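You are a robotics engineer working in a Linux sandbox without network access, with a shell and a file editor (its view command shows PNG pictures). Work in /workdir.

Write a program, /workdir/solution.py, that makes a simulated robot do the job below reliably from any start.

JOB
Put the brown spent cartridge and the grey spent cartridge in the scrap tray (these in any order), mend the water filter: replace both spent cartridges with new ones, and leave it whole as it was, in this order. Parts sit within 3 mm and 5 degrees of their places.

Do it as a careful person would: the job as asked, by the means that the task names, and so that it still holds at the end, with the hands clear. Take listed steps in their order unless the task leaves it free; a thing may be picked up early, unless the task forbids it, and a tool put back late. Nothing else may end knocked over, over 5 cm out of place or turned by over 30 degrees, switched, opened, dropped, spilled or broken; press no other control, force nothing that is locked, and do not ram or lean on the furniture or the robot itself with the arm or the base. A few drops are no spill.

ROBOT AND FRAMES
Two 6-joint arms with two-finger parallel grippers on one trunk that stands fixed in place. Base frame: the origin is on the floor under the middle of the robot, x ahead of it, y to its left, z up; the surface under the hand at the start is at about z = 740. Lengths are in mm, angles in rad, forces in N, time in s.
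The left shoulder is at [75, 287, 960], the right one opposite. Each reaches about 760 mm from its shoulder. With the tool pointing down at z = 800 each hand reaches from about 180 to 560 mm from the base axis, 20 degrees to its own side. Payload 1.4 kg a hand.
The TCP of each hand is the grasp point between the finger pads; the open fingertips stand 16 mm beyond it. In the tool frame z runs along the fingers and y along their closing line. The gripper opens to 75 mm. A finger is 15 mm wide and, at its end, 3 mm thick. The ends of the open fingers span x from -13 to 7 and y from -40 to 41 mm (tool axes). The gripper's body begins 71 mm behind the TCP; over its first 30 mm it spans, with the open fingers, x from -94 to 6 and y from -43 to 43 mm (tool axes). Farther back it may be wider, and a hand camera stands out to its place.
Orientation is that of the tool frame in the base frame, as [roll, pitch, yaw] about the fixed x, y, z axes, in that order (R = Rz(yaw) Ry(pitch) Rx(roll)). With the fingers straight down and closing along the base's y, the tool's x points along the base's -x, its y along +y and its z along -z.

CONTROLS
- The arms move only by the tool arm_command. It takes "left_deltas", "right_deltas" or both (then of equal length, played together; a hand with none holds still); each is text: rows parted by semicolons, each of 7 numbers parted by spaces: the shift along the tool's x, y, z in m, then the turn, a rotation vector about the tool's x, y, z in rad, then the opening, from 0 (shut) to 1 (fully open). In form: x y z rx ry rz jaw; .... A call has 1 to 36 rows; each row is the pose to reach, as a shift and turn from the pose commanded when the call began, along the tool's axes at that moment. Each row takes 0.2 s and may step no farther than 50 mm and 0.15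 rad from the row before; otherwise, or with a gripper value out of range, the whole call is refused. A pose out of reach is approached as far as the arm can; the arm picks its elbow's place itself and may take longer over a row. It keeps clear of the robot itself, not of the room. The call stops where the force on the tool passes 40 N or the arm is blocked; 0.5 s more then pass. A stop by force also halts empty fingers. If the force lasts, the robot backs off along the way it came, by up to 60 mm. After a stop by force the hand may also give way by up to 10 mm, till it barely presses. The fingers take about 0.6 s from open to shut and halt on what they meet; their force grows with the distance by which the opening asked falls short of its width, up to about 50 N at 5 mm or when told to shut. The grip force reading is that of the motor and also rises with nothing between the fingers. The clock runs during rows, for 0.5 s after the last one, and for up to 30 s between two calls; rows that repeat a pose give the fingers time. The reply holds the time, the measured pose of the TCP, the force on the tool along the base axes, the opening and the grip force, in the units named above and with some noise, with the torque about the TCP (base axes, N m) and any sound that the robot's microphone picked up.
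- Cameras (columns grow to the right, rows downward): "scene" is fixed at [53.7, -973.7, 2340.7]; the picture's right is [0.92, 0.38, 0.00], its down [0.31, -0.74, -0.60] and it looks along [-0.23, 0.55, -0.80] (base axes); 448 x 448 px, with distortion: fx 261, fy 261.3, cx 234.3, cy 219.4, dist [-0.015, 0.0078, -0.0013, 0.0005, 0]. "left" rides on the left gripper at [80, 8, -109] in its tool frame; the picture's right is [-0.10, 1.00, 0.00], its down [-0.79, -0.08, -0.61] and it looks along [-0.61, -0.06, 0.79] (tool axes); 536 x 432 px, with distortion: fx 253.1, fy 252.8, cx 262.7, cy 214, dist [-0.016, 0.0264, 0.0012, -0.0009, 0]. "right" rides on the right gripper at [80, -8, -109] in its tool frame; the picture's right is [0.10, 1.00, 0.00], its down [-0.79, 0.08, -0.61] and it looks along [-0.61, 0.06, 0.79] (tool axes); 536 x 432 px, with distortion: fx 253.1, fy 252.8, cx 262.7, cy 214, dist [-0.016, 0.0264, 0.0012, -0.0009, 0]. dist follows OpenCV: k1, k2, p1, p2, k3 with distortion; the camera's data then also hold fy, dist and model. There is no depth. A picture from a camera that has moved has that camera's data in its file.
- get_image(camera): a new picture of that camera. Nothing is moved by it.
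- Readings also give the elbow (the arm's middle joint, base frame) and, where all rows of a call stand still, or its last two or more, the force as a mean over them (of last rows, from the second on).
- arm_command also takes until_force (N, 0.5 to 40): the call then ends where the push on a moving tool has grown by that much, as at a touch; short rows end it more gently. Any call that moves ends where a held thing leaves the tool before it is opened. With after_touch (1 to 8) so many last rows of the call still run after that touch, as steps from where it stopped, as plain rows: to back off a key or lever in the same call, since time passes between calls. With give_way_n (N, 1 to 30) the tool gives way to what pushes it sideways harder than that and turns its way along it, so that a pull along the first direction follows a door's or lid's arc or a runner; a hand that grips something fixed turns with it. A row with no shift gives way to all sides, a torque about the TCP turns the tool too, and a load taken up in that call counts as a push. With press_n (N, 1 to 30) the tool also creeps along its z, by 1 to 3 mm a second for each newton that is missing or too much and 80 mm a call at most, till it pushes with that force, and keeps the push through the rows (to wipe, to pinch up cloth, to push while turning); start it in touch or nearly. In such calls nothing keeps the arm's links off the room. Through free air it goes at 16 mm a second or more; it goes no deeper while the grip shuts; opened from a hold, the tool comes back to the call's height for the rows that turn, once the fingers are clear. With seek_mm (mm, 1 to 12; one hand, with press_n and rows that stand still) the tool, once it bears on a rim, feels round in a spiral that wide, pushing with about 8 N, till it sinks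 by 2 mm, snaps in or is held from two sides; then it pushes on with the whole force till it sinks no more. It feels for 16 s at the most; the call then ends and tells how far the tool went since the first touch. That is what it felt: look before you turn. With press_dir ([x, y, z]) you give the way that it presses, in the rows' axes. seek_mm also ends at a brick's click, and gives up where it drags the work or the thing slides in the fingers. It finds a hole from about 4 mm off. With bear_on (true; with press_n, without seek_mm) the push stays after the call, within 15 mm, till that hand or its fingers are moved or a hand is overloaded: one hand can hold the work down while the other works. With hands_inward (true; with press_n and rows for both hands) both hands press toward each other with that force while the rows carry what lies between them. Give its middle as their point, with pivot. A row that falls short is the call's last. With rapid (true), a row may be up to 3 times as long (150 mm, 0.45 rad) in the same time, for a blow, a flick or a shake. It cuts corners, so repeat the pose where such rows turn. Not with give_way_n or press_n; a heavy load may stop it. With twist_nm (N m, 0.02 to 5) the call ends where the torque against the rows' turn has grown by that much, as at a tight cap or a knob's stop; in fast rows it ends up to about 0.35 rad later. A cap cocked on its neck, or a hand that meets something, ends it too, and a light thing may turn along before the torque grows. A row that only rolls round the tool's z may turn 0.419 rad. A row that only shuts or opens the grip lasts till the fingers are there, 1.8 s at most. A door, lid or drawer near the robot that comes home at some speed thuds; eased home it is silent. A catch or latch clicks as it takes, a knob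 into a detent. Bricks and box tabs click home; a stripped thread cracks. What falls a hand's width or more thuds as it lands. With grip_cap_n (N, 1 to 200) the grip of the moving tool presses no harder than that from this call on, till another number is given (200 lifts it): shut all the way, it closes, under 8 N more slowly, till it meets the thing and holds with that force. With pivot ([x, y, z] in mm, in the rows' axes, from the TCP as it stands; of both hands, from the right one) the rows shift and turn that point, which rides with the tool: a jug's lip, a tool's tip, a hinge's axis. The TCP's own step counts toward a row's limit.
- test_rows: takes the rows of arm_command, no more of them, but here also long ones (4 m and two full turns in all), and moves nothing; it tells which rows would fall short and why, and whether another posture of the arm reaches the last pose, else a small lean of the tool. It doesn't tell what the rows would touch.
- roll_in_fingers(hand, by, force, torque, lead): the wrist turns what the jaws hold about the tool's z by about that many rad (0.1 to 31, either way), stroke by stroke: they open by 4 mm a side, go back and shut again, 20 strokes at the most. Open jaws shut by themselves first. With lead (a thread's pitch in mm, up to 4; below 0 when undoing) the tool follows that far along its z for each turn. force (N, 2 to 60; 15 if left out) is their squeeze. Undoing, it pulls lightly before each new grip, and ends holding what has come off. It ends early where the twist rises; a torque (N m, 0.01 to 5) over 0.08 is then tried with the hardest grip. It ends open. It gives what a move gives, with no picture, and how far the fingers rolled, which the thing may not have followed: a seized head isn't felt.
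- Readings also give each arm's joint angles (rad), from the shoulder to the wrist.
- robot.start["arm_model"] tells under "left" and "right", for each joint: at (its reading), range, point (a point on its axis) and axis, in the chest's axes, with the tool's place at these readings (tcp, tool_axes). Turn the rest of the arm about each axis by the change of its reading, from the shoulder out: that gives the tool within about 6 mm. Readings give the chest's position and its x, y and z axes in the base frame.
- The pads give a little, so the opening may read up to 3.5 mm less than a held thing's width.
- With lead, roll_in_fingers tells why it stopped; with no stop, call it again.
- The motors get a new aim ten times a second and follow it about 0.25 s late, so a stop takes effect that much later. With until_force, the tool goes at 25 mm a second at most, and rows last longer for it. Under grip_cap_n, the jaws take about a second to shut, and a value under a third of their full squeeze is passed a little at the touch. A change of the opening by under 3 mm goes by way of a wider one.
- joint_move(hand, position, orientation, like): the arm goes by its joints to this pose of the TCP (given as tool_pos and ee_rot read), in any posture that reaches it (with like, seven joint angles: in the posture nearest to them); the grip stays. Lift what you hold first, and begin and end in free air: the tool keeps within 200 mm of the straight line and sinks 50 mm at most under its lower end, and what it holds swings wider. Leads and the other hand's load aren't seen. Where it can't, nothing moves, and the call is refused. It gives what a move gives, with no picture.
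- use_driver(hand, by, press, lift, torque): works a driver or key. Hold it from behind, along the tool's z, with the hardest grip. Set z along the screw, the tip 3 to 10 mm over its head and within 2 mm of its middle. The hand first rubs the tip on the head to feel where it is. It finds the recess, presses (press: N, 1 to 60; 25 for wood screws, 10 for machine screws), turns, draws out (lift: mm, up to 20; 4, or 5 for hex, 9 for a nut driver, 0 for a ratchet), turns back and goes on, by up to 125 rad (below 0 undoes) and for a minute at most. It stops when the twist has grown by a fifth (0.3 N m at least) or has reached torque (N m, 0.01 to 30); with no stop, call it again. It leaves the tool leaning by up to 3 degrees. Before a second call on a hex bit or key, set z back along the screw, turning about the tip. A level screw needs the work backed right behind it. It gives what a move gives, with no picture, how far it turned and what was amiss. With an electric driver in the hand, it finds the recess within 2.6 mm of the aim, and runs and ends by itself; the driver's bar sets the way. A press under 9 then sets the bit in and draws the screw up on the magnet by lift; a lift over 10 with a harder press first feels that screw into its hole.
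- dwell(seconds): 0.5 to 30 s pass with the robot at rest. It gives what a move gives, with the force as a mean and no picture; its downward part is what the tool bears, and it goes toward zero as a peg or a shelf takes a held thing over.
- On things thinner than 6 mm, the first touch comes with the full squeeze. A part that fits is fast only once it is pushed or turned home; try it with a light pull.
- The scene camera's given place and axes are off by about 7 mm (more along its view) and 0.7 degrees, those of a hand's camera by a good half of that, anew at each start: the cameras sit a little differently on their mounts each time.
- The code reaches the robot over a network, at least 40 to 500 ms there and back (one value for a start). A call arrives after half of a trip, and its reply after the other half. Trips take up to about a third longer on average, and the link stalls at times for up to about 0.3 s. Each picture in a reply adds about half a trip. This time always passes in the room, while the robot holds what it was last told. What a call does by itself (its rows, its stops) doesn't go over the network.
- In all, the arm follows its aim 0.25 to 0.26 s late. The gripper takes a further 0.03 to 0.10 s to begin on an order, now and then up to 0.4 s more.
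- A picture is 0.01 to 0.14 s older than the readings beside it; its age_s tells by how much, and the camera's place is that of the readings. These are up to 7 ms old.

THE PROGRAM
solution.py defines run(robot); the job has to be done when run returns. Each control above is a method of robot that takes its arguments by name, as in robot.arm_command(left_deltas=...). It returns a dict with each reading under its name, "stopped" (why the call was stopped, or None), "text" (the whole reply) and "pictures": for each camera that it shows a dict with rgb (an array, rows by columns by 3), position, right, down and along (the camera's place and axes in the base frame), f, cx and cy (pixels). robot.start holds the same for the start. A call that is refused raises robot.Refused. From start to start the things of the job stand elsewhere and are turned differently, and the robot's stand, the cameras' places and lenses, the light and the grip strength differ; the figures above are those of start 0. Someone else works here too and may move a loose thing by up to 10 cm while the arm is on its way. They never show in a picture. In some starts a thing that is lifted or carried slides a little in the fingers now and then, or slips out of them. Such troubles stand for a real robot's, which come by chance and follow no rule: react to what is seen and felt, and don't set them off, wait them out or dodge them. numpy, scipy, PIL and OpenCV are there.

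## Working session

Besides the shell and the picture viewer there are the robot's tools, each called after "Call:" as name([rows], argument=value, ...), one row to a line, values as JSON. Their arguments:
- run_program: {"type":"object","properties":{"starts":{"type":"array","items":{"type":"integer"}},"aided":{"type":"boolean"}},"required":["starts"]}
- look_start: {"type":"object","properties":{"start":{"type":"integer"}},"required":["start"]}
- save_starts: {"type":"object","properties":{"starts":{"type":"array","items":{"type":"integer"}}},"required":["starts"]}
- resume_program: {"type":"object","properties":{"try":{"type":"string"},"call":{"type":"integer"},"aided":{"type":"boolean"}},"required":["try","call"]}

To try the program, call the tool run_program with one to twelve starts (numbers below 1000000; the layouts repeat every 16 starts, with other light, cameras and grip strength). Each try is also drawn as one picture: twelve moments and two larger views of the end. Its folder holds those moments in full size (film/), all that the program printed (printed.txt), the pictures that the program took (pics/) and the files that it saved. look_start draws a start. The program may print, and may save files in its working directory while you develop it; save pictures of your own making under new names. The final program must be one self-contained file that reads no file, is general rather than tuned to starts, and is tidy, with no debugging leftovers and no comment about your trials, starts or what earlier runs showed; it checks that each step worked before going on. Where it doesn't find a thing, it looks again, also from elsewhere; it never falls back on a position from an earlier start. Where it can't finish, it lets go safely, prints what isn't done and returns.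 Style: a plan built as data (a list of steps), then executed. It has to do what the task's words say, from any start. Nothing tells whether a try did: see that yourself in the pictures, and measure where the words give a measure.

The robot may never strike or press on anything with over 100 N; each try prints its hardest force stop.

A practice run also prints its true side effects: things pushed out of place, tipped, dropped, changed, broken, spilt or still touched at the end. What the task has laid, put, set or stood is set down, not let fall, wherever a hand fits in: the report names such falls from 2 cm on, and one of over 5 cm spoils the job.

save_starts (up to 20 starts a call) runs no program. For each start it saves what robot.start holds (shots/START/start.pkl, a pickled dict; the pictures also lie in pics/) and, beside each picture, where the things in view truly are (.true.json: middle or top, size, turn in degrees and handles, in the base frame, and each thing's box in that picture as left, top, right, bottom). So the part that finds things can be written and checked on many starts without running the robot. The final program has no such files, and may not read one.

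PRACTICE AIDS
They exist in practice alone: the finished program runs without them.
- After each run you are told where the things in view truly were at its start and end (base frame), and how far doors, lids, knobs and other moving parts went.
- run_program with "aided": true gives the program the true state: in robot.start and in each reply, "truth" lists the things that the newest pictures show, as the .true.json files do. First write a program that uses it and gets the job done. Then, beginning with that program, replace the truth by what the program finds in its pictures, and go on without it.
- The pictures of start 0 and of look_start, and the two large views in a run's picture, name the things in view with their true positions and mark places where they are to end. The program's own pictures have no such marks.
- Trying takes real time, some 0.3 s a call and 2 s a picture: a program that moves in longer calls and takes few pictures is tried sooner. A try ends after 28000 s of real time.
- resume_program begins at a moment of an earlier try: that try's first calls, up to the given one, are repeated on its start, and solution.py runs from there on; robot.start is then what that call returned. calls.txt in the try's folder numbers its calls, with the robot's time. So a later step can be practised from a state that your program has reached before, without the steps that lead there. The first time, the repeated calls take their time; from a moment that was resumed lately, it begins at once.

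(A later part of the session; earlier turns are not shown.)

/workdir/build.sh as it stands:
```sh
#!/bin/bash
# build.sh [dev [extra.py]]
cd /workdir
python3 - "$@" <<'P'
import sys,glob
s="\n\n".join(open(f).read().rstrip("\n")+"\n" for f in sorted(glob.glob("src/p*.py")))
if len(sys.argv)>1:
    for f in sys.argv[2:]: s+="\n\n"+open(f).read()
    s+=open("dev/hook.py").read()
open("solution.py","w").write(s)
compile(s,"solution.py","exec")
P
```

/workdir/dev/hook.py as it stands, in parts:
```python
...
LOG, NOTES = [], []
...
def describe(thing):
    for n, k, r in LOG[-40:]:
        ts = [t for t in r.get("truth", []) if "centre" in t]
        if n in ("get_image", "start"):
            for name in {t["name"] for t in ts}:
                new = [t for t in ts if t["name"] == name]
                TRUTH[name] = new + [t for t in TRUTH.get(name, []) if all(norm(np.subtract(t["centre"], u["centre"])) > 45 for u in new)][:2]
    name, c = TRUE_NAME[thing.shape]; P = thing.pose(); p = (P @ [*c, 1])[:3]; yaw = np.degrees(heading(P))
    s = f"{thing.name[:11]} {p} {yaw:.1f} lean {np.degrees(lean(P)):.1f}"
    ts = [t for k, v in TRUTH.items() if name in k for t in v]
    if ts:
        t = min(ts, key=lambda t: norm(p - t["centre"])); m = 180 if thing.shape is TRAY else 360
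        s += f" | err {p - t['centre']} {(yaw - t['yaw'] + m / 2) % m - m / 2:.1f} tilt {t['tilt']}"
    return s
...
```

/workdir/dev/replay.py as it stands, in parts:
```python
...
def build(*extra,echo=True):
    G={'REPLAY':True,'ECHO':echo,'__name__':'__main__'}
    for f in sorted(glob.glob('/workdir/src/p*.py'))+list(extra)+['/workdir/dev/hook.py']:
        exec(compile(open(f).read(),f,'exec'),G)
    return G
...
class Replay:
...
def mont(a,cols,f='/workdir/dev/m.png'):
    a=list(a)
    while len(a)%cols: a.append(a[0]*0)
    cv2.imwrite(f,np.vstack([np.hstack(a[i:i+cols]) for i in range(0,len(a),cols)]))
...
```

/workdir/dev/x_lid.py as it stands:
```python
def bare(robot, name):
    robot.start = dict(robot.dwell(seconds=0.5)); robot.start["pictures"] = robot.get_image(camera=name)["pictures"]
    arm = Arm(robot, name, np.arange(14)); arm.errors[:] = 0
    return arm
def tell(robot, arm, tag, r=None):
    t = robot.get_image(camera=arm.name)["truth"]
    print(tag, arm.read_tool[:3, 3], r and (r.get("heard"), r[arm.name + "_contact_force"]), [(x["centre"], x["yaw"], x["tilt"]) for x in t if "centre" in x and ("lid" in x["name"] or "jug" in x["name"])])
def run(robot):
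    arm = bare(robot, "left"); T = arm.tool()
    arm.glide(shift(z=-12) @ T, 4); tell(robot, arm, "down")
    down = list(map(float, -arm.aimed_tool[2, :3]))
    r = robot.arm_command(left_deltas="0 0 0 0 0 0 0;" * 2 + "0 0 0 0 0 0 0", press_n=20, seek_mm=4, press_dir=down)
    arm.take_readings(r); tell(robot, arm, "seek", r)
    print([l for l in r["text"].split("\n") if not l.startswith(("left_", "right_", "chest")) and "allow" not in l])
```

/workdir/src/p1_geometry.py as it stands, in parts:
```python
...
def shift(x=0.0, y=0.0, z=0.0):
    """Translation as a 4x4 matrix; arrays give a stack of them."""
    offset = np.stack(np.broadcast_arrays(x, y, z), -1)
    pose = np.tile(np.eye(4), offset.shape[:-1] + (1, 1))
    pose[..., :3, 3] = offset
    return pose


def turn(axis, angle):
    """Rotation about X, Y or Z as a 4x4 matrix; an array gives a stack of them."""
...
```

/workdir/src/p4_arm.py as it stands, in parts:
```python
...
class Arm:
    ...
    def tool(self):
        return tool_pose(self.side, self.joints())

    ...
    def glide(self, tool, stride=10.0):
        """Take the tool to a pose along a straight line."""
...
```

Call:
resume_program(try="013_start21", call=199, aided=true)

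```text
start 21: the program ran to its end; ended at 365 s after 6 calls; force stops 0; side effects: wf lid is still touched; picture: runs/015_start21/film.png
truly, at the start (base frame, mm): spent cartridge middle [414.0, -17.0, 828.0], turned -49.0 degrees; scrap tray top [378.0, 223.0, 744.0], turned -45.0 degrees; spent cartridge middle [473.0, -84.0, 828.0], turned -49.0 degrees; filter jug middle [453.0, -57.0, 811.0], turned -49.0 degrees; new cartridge middle [512.0, 116.0, 783.0], turned 103.0 degrees; new cartridge middle [673.0, -160.0, 783.0], turned -29.0 degrees; jug lid middle [437.0, -39.0, 894.0], turned -49.0 degrees; scrap tray middle [378.0, 223.0, 755.0], turned -45.0 degrees; leaflet middle [657.0, 284.0, 873.0], turned -52.0 degrees
truly, at the end (base frame, mm): spent cartridge middle [405.0, 258.0, 787.0], turned -104.0 degrees; scrap tray top [378.0, 223.0, 744.0], turned -45.0 degrees; spent cartridge middle [346.0, 191.0, 787.0], turned -29.0 degrees; filter jug middle [454.0, -58.0, 811.0], turned -49.0 degrees; new cartridge middle [415.0, -17.0, 828.0], turned -48.0 degrees; new cartridge middle [474.0, -84.0, 828.0], turned -48.0 degrees; jug lid middle [445.0, -47.0, 897.0], turned -49.0 degrees; scrap tray middle [378.0, 223.0, 755.0], turned -45.0 degrees; leaflet middle [657.0, 284.0, 873.0], turned -52.0 degrees
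down [439.8 -39.  913.6] None [([453.0, -57.0, 811.0], -49.0, 0), ([437.0, -39.0, 902.0], -49.0, 1)]
seek [447.2 -46.1 906.7] (None, [1.2, -1.6, 0.5]) [([454.0, -58.0, 811.0], -49.0, 0), ([445.0, -47.0, 897.0], -49.0, 2)]
['t: 364.8', 'the left tool went since the first touch: [6.5, -7.2, -2.7]', 'stopped in row 3 (left hand): it sank and bears again, or is held from two sides; the commanded pose is now the measured one']
```

```bash
cd /workdir; python3 - <<'E'
s=open('dev/x_lid.py').read();s=s[:s.index('def run')]+'''def run(robot):
    arm = bare(robot, "left"); T = shift(z=-14) @ arm.tool()
    L = shift(*T[:3, 3]) @ turn(Z, np.radians(-49)) @ shift(9, 0, -30)
    def go(x, y, z, tip, tag):
        arm.glide(L @ shift(x, y, z) @ turn(Y, 0.025 * tip) @ turn(X, -0.05 * tip) @ inv(L) @ T, 2); tell(robot, arm, tag, LOG[-1][2])
    go(-5, -5, 18, 1, "over"); go(-5, -5, 0, 1, "in"); go(0, 0, 0, 1, "slide");go(7, 7, 0, 1, "slide"); go(7, 7, -6, 0, "flat"); go(0, 0, -15, 0, "press"); go(0, 0, -30, 0, "press"); go(0, 0, -45, 0, "press"); go(0,0,0,0,"back")
'''
open('dev/x_lid.py','w').write(s)
E
./build.sh dev dev/x_lid.py
```

```text
(no output)
```

Call:
resume_program(try="013_start21", call=199, aided=true)

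```text
start 21: the program ran to its end; ended at 378 s after 20 calls; force stops 0; side effects: wf lid is still touched; picture: runs/016_start21/film.png
truly, at the start (base frame, mm): spent cartridge middle [414.0, -17.0, 828.0], turned -49.0 degrees; scrap tray top [378.0, 223.0, 744.0], turned -45.0 degrees; spent cartridge middle [473.0, -84.0, 828.0], turned -49.0 degrees; filter jug middle [453.0, -57.0, 811.0], turned -49.0 degrees; new cartridge middle [512.0, 116.0, 783.0], turned 103.0 degrees; new cartridge middle [673.0, -160.0, 783.0], turned -29.0 degrees; jug lid middle [437.0, -39.0, 894.0], turned -49.0 degrees; scrap tray middle [378.0, 223.0, 755.0], turned -45.0 degrees; leaflet middle [657.0, 284.0, 873.0], turned -52.0 degrees
truly, at the end (base frame, mm): spent cartridge middle [405.0, 258.0, 787.0], turned -104.0 degrees; scrap tray top [378.0, 223.0, 744.0], turned -45.0 degrees; spent cartridge middle [346.0, 191.0, 787.0], turned -29.0 degrees; filter jug middle [454.0, -58.0, 811.0], turned -49.0 degrees; new cartridge middle [415.0, -17.0, 828.0], turned -48.0 degrees; new cartridge middle [474.0, -84.0, 828.0], turned -48.0 degrees; jug lid middle [436.0, -40.0, 903.0], turned -49.0 degrees; scrap tray middle [378.0, 223.0, 755.0], turned -45.0 degrees; leaflet middle [657.0, 284.0, 873.0], turned -52.0 degrees
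over [433.2 -38.8 927.1] (None, [-2.1, 1.6, -1.8]) [([453.0, -57.0, 811.0], -49.0, 0), ([429.0, -41.0, 915.0], -49.0, 2)]
in [434.  -38.6 912.4] (None, [2.0, -1.9, 0.6]) [([453.0, -57.0, 811.0], -49.0, 0), ([430.0, -41.0, 901.0], -49.0, 2)]
slide [438.1 -40.1 912. ] (None, [-2.4, 1.8, -1.4]) [([453.0, -57.0, 811.0], -49.0, 0), ([434.0, -42.0, 901.0], -49.0, 2)]
slide [440.6 -39.  913.3] (None, [-5.1, 3.0, 0.0]) [([453.0, -57.0, 811.0], -49.0, 0), ([436.0, -41.0, 902.0], -49.0, 4)]
flat [439.2 -40.1 911.3] (None, [-1.4, 0.2, 3.2]) [([453.0, -58.0, 811.0], -49.0, 0), ([435.0, -41.0, 900.0], -49.0, 2)]
press [437.5 -40.4 911.2] (None, [2.5, -1.5, 6.0]) [([453.0, -58.0, 811.0], -49.0, 0), ([435.0, -41.0, 900.0], -49.0, 1)]
press [437.7 -40.8 909.5] (None, [2.1, 0.5, 11.2]) [([453.0, -58.0, 811.0], -49.0, 0), ([435.0, -41.0, 899.0], -49.0, 2)]
press [438.1 -41.3 908.3] (None, [-0.5, 2.7, 14.4]) [([454.0, -58.0, 811.0], -49.0, 0), ([435.0, -41.0, 899.0], -49.0, 2)]
back [438.9 -39.8 913.9] (None, [-3.1, 3.4, -0.8]) [([454.0, -58.0, 811.0], -49.0, 0), ([436.0, -40.0, 903.0], -49.0, 2)]
```

```bash
cd /workdir/dev; cat > /tmp/a.py <<'E'
import sys;sys.path.insert(0,'/workdir/dev')
from replay import *
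L=Replay('013_start21').log;a=[]
for i,(n,k,r) in enumerate(L):
    if n=='get_image' and i>198 and k['camera']=='right':
        t={x['name']:x for x in r['truth'] if 'centre' in x};l,j=t['jug lid'],t['filter jug'];c,s=np.cos(np.radians(-49)),np.sin(np.radians(-49));d=np.subtract(l['centre'],j['centre'])
        print(i,'%.1f %.1f'%(c*d[0]+s*d[1]+24.5,-s*d[0]+c*d[1]),int(l['centre'][2]),int(l['yaw']),l['tilt'],L[i-1][2].get('left_contact_force')[2],end=' | ')
        if i in(200,204,210,214,216,255):
            b=l['box'];x,y=(b[0]+b[2])//2,(b[1]+b[3])//2;im=np.pad(r['pictures']['right']['rgb'],((100,100),(100,100),(0,0)))[y+55:y+135,x+5:x+195,::-1][::-1,::-1];a.append(cv2.resize(im,None,fx=3.5,fy=3.5,interpolation=cv2.INTER_CUBIC))
mont(a,2)
E
python3 /tmp/a.py
```

```text
200 0.4 -0.3 908 -49 1 -1.5 | Traceback (most recent call last):
  File "/tmp/a.py", line 9, in <module>
    b=l['box'];x,y=(b[0]+b[2])//2,(b[1]+b[3])//2;im=np.pad(r['pictures']['right']['rgb'],((100,100),(100,100),(0,0)))[y+55:y+135,x+5:x+195,::-1][::-1,::-1];a.append(cv2.resize(im,None,fx=3.5,fy=3.5,interpolation=cv2.INTER_CUBIC))
      ~^^^^^^^
KeyError: 'box'
```

View /workdir/dev/m.png

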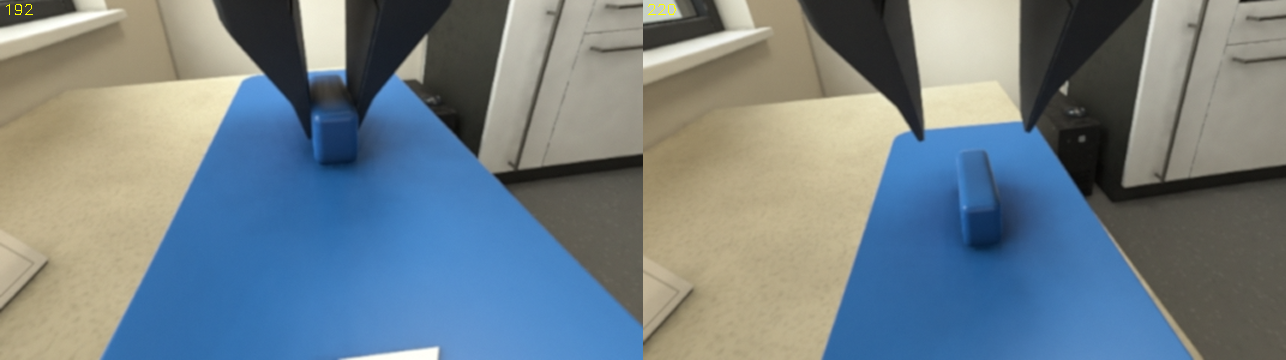

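```bash
cd /workdir; ls; ls dev src; wc -l src/*.py; cat build.sh
```

```text
build.sh
dev
n.sh
pics
runs
shots
solution.py
src
start0
dev:
base0.py
cal.pkl
cal0.py
car0.py
crop.py
e1.py
e2.py
e3.py
e4.py
e5.py
env0.py
fin0.py
fr.py
grid.py
hook.py
kin0.py
lay.py
lid0.py
lid1.py
lidposes.pkl
m.png
m_left.png
m_right.png
m_scene.png
mont.py
pic.py
replay.py
rim0.py
rim1.py
t_find.py
vis0.py
x_lid.py
x_survey.py

src:
p1_geometry.py
p2_shapes.py
p3_vision.py
p4_arm.py
p5_world.py
p6_planning.py
p7_skills.py
p8_plan.py
  161 src/p1_geometry.py
  205 src/p2_shapes.py
  300 src/p3_vision.py
  130 src/p4_arm.py
  262 src/p5_world.py
  194 src/p6_planning.py
  197 src/p7_skills.py
   50 src/p8_plan.py
 1499 total
#!/bin/bash
# build.sh [dev [extra.py]]
cd /workdir
python3 - "$@" <<'P'
import sys,glob
s="\n\n".join(open(f).read().rstrip("\n")+"\n" for f in sorted(glob.glob("src/p*.py")))
if len(sys.argv)>1:
    for f in sys.argv[2:]: s+="\n\n"+open(f).read()
    s+=open("dev/hook.py").read()
open("solution.py","w").write(s)
compile(s,"solution.py","exec")
P
```

```bash
cd /workdir; cat src/p1_geometry.py src/p2_shapes.py
```

```text
"""Replace both spent cartridges of a water filter jug.

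The hand cameras find the parts by their outlines, and every sighting also corrects the
model of the arm that carried the camera. The job is a list of steps (see build_plan). Each
step names a part and its goal; hand, grip and any stop on the table in between are chosen
from what is seen at that moment. Lengths are in mm, angles in rad.
"""
from dataclasses import dataclass
from itertools import islice

import cv2
import numpy as np
from numpy.linalg import inv, norm
from scipy import ndimage
from scipy.sparse.csgraph import dijkstra
from scipy.spatial.transform import Rotation

# ---------------------------------------------------------------- poses

X, Y, Z = range(3)


def shift(x=0.0, y=0.0, z=0.0):
    """Translation as a 4x4 matrix; arrays give a stack of them."""
    offset = np.stack(np.broadcast_arrays(x, y, z), -1)
    pose = np.tile(np.eye(4), offset.shape[:-1] + (1, 1))
    pose[..., :3, 3] = offset
    return pose


def turn(axis, angle):
    """Rotation about X, Y or Z as a 4x4 matrix; an array gives a stack of them."""
    pose = np.tile(np.eye(4), np.shape(angle) + (1, 1))
    i, j = (axis + 1) % 3, (axis + 2) % 3
    pose[..., i, i] = pose[..., j, j] = np.cos(angle)
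    pose[..., j, i] = np.sin(angle)
    pose[..., i, j] = -np.sin(angle)
    return pose


def twist(vector):
    """The pose with this shift and rotation vector."""
    pose = shift(*vector[:3])
    pose[:3, :3] = cv2.Rodrigues(np.array(vector[3:], float))[0]
    return pose


def untwist(pose):
    return np.r_[pose[:3, 3], Rotation.from_matrix(pose[:3, :3]).as_rotvec()]


def apply(pose, points):
    """Points (n, 3) carried by a pose, or by each of a stack of poses."""
    return points @ np.swapaxes(pose[..., :3, :3], -1, -2) + pose[..., None, :3, 3]


def heading(pose):
    return np.arctan2(pose[..., 1, 0], pose[..., 0, 0])


def lean(pose):
    return np.arccos(np.clip(pose[..., 2, 2], -1, 1))


def near(pose, other, distance, angle):
    difference = untwist(inv(other) @ pose)
    return norm(difference[:3]) <= distance and norm(difference[3:]) <= angle


def unit(vectors):
    return vectors / (norm(vectors, axis=-1, keepdims=True) + 1e-12)


def lattice(*axes):
    """Every combination of the given values, one a row."""
    return np.stack(np.meshgrid(*axes, indexing="ij"), -1).reshape(-1, len(axes)).astype(float)


def jacobian(function, size, step=1e-5):
    """Derivative of a vector function at zero."""
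    centre = function(np.zeros(size))
    return np.stack([(function(nudge) - centre) / step for nudge in step * np.eye(size)], -1)


def distance_to(boxes, points):
    """From each point to the nearest box (pose of its middle, half sizes); negative inside."""
    nearest = np.full(points.shape[:-1], np.inf)
    for pose, half in boxes:
        beyond = np.abs((points - pose[:3, 3]) @ pose[:3, :3]) - half
        distance = norm(np.maximum(beyond, 0), axis=-1) + np.minimum(beyond.max(-1), 0)
        nearest = np.minimum(nearest, distance)
    return nearest


def in_sight(eye, points, boxes):
    """Whether the line from the eye to within 5 mm of each point passes all the boxes."""
    length = norm(points - eye, axis=-1)
    free = np.ones(length.shape, bool)
    for pose, half in boxes:
        start, way = (eye - pose[:3, 3]) @ pose[:3, :3], unit(points - eye) @ pose[:3, :3] + 1e-9
        one, other = (-half - start) / way, (half - start) / way
        enter, leave = np.minimum(one, other).max(-1), np.maximum(one, other).min(-1)
        free &= np.maximum(enter, 0) > np.minimum(leave, length - 5)
    return free


# ---------------------------------------------------------------- arm geometry
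# Joints: swing, shoulder, elbow, wrist pitch, wrist yaw, roll; signed alike for both arms.

SIDES = {"left": 1.0, "right": -1.0}
ARM_BASE = np.array([60.0, 300.0, 960.0])
SHOULDER_OFFSET, UPPER_ARM, WRIST_LINK = 20.0, 264.0, 74.0
FOREARM, FOREARM_KINK = np.hypot(245.0, 60.0), np.arctan2(60.0, 245.0)
WRIST_TO_TOOL = turn(Y, np.pi / 2) @ shift(44.0, 0.0, 166.3)
JOINTS_LOW = np.array([-1.9, -1.0, 0.33, -1.5, -1.5, -2.02])
JOINTS_HIGH = np.array([1.9, 2.0, 2.7, 1.51, 1.5, 2.02])


def arm_frames(side, joints):
    """Frames of the elbow, the wrist and the tool."""
    swing, shoulder, elbow, pitch, yaw, roll = np.moveaxis(np.asarray(joints, float), -1, 0)
    at_elbow = (shift(*ARM_BASE * [1, side, 1]) @ turn(Z, swing) @ shift(SHOULDER_OFFSET)
                @ turn(Y, shoulder) @ shift(z=UPPER_ARM))
    at_wrist = at_elbow @ turn(Y, elbow - np.pi / 2 - FOREARM_KINK) @ shift(FOREARM)
    at_tool = (at_wrist @ turn(Y, pitch + FOREARM_KINK) @ shift(WRIST_LINK) @ turn(Z, yaw)
               @ turn(X, roll) @ WRIST_TO_TOOL)
    return at_elbow, at_wrist, at_tool


def tool_pose(side, joints):
    return arm_frames(side, joints)[2]


def solve_joints(side, tool):
    """Joint angles for a tool pose. Beyond reach the elbow comes out straight, past its limit."""
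    flange = tool @ inv(WRIST_TO_TOOL)
    x, y, z = np.moveaxis(flange[..., :3, 3] - ARM_BASE * [1, side, 1], -1, 0)
    swing = np.arctan2(y, x)
    local = turn(Z, -swing) @ flange
    dip = np.arctan2(-local[..., 2, 0], local[..., 0, 0])
    out = np.hypot(x, y) - SHOULDER_OFFSET - WRIST_LINK * np.cos(dip)
    up = z + WRIST_LINK * np.sin(dip)
    bend = np.arccos(np.clip((out ** 2 + up ** 2 - UPPER_ARM ** 2 - FOREARM ** 2)
                             / (2 * UPPER_ARM * FOREARM), -1, 1))
    shoulder = np.arctan2(out, up) - np.arctan2(FOREARM * np.sin(bend),
                                                UPPER_ARM + FOREARM * np.cos(bend))
    elbow = bend + FOREARM_KINK
    return np.stack([swing, shoulder, elbow, dip - shoulder - elbow + np.pi / 2,
                     np.arcsin(np.clip(local[..., 1, 0], -1, 1)),
                     np.arctan2(-local[..., 1, 2], local[..., 1, 1])], -1)


def gripper_balls(opening):
    """Fingers, body and camera as balls (x, y, z, radius) in the tool frame."""
    finger = np.array([[0, 2, 10, 7], [-7, 2, -3, 11], [-2, 4, -22, 10], [-22, 2, -22, 11],
                       [-10, 8, -52, 17], [-42, 6, -52, 17]]) + [0, opening / 2, 0, 0]
    body = lattice([-14, -44, -74], [-30, 30], [-86], [23])
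    rear = [[-44, 0, -125, 36], [-44, 0, -170, 44], [35, 0, -115, 15], [84, 0, -115, 27]]
    return np.vstack([finger, finger * [1, -1, 1, 1], body, rear])


# ---------------------------------------------------------------- shapes of the parts
# Each part's frame lies under its middle, z up. The jug's x points to its handle, the
# lid's x away from its arrow. A cartridge's rib and the sockets' notches point along -y.

TABLE = 740.0
RIM_HEIGHT = 142.0
LID_SEAT = shift(z=135.0)
SOCKETS = (shift(-32.5, 0.0, 45.0), shift(57.5, 0.0, 45.0))
TRAY_FLOOR = 4.0
SHEET_LEAN = 0.47


def slab(half_x, half_y, radius, z, x=0.0):
    """Corner points of a level rounded rectangle."""
    angle = (np.linspace(0, np.pi / 2, 7) + np.arange(4)[:, None] * np.pi / 2).ravel()
    sign = np.repeat([[1, 1], [-1, 1], [-1, -1], [1, -1]], 7, axis=0)
    return np.c_[x + sign[:, 0] * (half_x - radius) + radius * np.cos(angle),
                 sign[:, 1] * (half_y - radius) + radius * np.sin(angle), np.full(28, z)]


def disc(radius, z):
    angle = np.linspace(0, 2 * np.pi, 40, endpoint=False)
    return np.c_[radius * np.cos(angle), radius * np.sin(angle), np.full(40, z)]


def on_sheet(points):
    """Points (across, up) of the leaning instruction sheet, in the frame of its foot."""
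    across, up = np.asarray(points, float).T
    return np.c_[across, up * np.sin(SHEET_LEAN), up * np.cos(SHEET_LEAN)]


def box(x, y, z, frame=np.eye(4)):
    """A box from its three ranges, as (pose of its middle, half sizes)."""
    low, high = np.array([x, y, z], float).T
    return frame @ shift(*(low + high) / 2), (high - low) / 2


def blueness(rgb):
    return np.log((rgb[..., 2] + 12) / (rgb[..., 0] + 12))


def redness(rgb):
    return np.log((rgb[..., 0] + 12) / (rgb[..., 1] + 12))


def brightness(rgb):
    return np.log(rgb.mean(-1) + 10)


# How strongly the colours inside and outside of an outline speak for it; 1 is just enough.
CONTRASTS = {
    "blue": lambda inside, outside: (blueness(inside) - blueness(outside)) / 0.2,
    "pale": lambda inside, outside: (blueness(outside) - blueness(inside)) / 0.2,
    "red": lambda inside, outside: (redness(inside) - redness(outside)) / 0.25,
    "light": lambda inside, outside: (brightness(inside) - brightness(outside)) / 0.05,
    "dark": lambda inside, outside: (brightness(outside) - brightness(inside)) / 0.05,
    "black": lambda inside, outside: (brightness(outside) - brightness(inside)) / 0.3,
    "any": lambda inside, outside: norm(inside - outside, axis=-1) / 25,
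}


@dataclass(eq=False)
class Piece:
    """A convex piece of a part, the kind of edge it shows and the pieces that blot it out."""
    corners: np.ndarray
    edge: str = None
    blotted_by: tuple = ()


@dataclass(eq=False)
class Shape:
    pieces: dict
    colour: str
    stencil: np.ndarray     # rows of x, y, z, weight: where the colour is to be, and not to be
    boxes: list             # the part as an obstacle
    centre: float           # height of the middle of what the cameras see of it
    balls: np.ndarray = None    # the part as a load: rows of x, y, z, radius
    grips: tuple = ()

    @property
    def marks(self):
        """The pieces that tell which way the part is turned."""
        return [piece for name, piece in self.pieces.items() if name in ("pointer", "rib")]


@dataclass
class Grip:
    tool: np.ndarray        # in the part's frame
    width: float
    cost: float

    @property
    def opening(self):
        return min(self.width + 30, 75.0)


def grips_on_bar(middle, length, thickness, tilts):
    """Grips on a tab or knob that runs along x: across it, along it, or a little askew."""
    grips = []
    for quarter, askew, tilt in lattice(range(4), [0, -0.3, 0.3], np.radians(tilts)):
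        angle = quarter * np.pi / 2 + askew
        tool = shift(*middle) @ turn(Z, angle) @ turn(Y, np.pi - tilt) @ shift(z=-6)
        width = length * abs(np.sin(angle)) + thickness * abs(np.cos(angle))
        grips.append(Grip(tool, width, 1.5 * (quarter % 2) + 20 * abs(askew) + 2 * tilt ** 2))
    return tuple(grips)


def stencil(outlines, z, border, step=2.5):
    """Positive weights inside the level outlines and negative ones on a border round them."""
    low, high = np.vstack(outlines).min(0) - border, np.vstack(outlines).max(0) + border
    points = lattice(np.arange(low[0], high[0], step), np.arange(low[1], high[1], step))
    depth = np.max([depth_inside(outline[:, :2], points) for outline in outlines], axis=0)
    weight = np.where(depth > 0, 1.0, -0.5 * (depth > -border))
    return np.c_[points, np.full(len(points), z), weight][weight != 0]


def depth_inside(polygon, points):
    """How far points lie inside the convex hull of a polygon; negative outside."""
    hull = cv2.convexHull(polygon.astype(np.float32))[:, 0].astype(float)
    along = np.roll(hull, -1, axis=0) - hull
    outward = unit(np.c_[along[:, 1], -along[:, 0]])
    return ((hull * outward).sum(1) - points @ outward.T).min(-1)


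def cartridge_shape(colour, top_edge, body_edge):
    layers = {
        "body": [disc(20.5, 0), disc(25, 12), disc(25, 56.5)],
        "rib": [lattice([-4.5, 4.5], [-30, -24], [32, 56.5])],
        "cap": [disc(29, 56.5), disc(29, 60.7), disc(14, 64.5)],
        "pointer": [lattice([-4, 4], [-27], [57, 62.5]), lattice([0], [-34.6], [57, 62.5])],
        "tab": [slab(16, 5.6, 2, 63), slab(16, 5.6, 2, 84.8), slab(14.8, 4.4, 1, 86)],
    }
    pieces = {name: Piece(np.vstack(rings), body_edge if name == "body" else top_edge,
                          tuple(other for other in layers if other != name))
              for name, rings in layers.items()}
    return Shape(pieces, colour, stencil([disc(30, 0)], 59, 12),
                 [box((-26, 26), (-29, 26), (0, 64)), box((-16, 16), (-6, 6), (64, 86))], 60,
                 np.array([[0, 0, 24, 28.0], [0, 0, 56, 32.0]]),
                 grips_on_bar((0, 0, 79), 32, 11.5, range(-50, 61, 10)))


def lid_shape():
    plate = [slab(114 - cut, 59 - cut, 15 - cut, z)
             for cut, z in ((1.7, 6.7), (0, 8.4), (0, 11.3), (1.7, 13))]
    knob = [slab(24.5, 8.3, 3, 13, 5), slab(24.5, 8.3, 3, 35.5, 5), slab(23, 6.8, 1.5, 37, 5)]
    arrow = [[-108.5, 0, 13.3], [-86, 13.3, 13.3], [-86, -13.3, 13.3]]
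    pieces = {"plate": Piece(np.vstack(plate), "blue", ("knob",)),
              "knob": Piece(np.vstack(knob), "any"),
              "pointer": Piece(np.array(arrow), "pale", ("knob",))}
    return Shape(pieces, "blue", stencil([plate[1]], 13, 15),
                 [box((-114, 114), (-59, 59), (0, 13)), box((-20, 30), (-9, 9), (13, 37))], 13,
                 lattice(np.linspace(-103, 103, 9), np.linspace(-48, 48, 5), [8], [14]),
                 grips_on_bar((3, 0, 28), 49, 17.5, range(-30, 41, 10)))


def jug_shape():
    outer, inner = slab(97.5, 55, 11, RIM_HEIGHT, 12.5), slab(94.5, 52, 8, RIM_HEIGHT, 12.5)
    points = lattice(np.arange(-100, 125, 1.5), np.arange(-70, 70, 1.5))
    gap = np.abs(depth_inside(outer[:, :2], points) - 1.5)
    weight = (gap < 2) - 0.4 * ((gap > 7) & (gap < 12))
    boxes = [box((-113, 113), (-58, 58), (0, 100)), box((113, 163), (-10, 10), (20, 135)),
             box((-113, 113), (52, 58), (100, 142)), box((-113, 113), (-58, -52), (100, 142)),
             box((-113, -82), (-58, 58), (100, 142)), box((107, 113), (-58, 58), (100, 142))]
    return Shape({"outer": Piece(outer, "light"), "inner": Piece(inner, "dark")}, "line",
                 np.c_[points, np.full(len(points), RIM_HEIGHT), weight][weight != 0],
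                 boxes, RIM_HEIGHT)


def tray_shape():
    top = slab(75, 95, 16, 30)
    boxes = [box((-75, 75), (-95, 95), (0, 3)),
             box((-75, 75), (89, 95), (0, 30)), box((-75, 75), (-95, -89), (0, 30)),
             box((69, 75), (-95, 95), (0, 30)), box((-75, -69), (-95, 95), (0, 30))]
    corners = np.vstack([top, slab(75, 95, 16, 26), slab(70, 90, 13, 0)])
    return Shape({"tray": Piece(corners, "red")}, "red", stencil([top], 28, 15), boxes, 25)


def sheet_shape():
    drawings = [np.array(corners, float) for corners in (
        [[5, 28], [158, 28], [158, 107], [5, 107]],
        [[-157, 130], [-52, 107], [-63, 62], [-172, 88]],
        [[91, 238], [168, 221], [161, 187], [82, 205]])]
    points = lattice(np.arange(-200, 200, 2.5), [16, 40, 72, 96, 120, 160, 212])
    blue = np.max([depth_inside(drawing, points) for drawing in drawings], axis=0) > 0
    boxes = [box((-215, 215), (-5, 10), (0, 302), turn(X, -SHEET_LEAN)),
             box((-215, 215), (60, 200), (0, 100)), box((-900, 900), (290, 400), (0, 900))]
    return Shape({number: Piece(on_sheet(drawing), "blue") for number, drawing in
                  enumerate(drawings)},
                 "blue", np.c_[on_sheet(points), np.where(blue, 1.0, -0.4)], boxes, 90)


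NEW_CARTRIDGE = cartridge_shape("blue", "blue", None)
SPENT_CARTRIDGE = cartridge_shape("dull", "any", "any")
LID, JUG, TRAY, SHEET = lid_shape(), jug_shape(), tray_shape(), sheet_shape()
JUG_HANDLE = lattice([113, 163], [-9, 9], [20, 135])
TRUNK = [box((-120, 150), (-430, 430), (790, 900)), box((-90, 90), (-90, 90), (0, 790)),
         box((-70, 70), (-60, 60), (900, 1700))]
# The outline of a finger in its hand camera, from the outer root over the tip to the inner
# root (tool frame, y from the pad), and the hull that holds the whole finger with a margin.
FINGER_OUTLINE = np.array([[7.5, 21.5, -50], [7.4, 13.3, -30], [5.4, 6.8, -8], [7.3, 3.5, 4],
                           [6.1, 2.1, 16], [5.3, 0, 16], [-6.5, 0, 16], [-19.8, 0, 0],
                           [-32.3, 0, -20], [-40, 0, -31]])
FINGER_HULL = np.vstack([FINGER_OUTLINE, [[8, 26, -75], [8, 0, -75], [-70, 0, -70]]])
```

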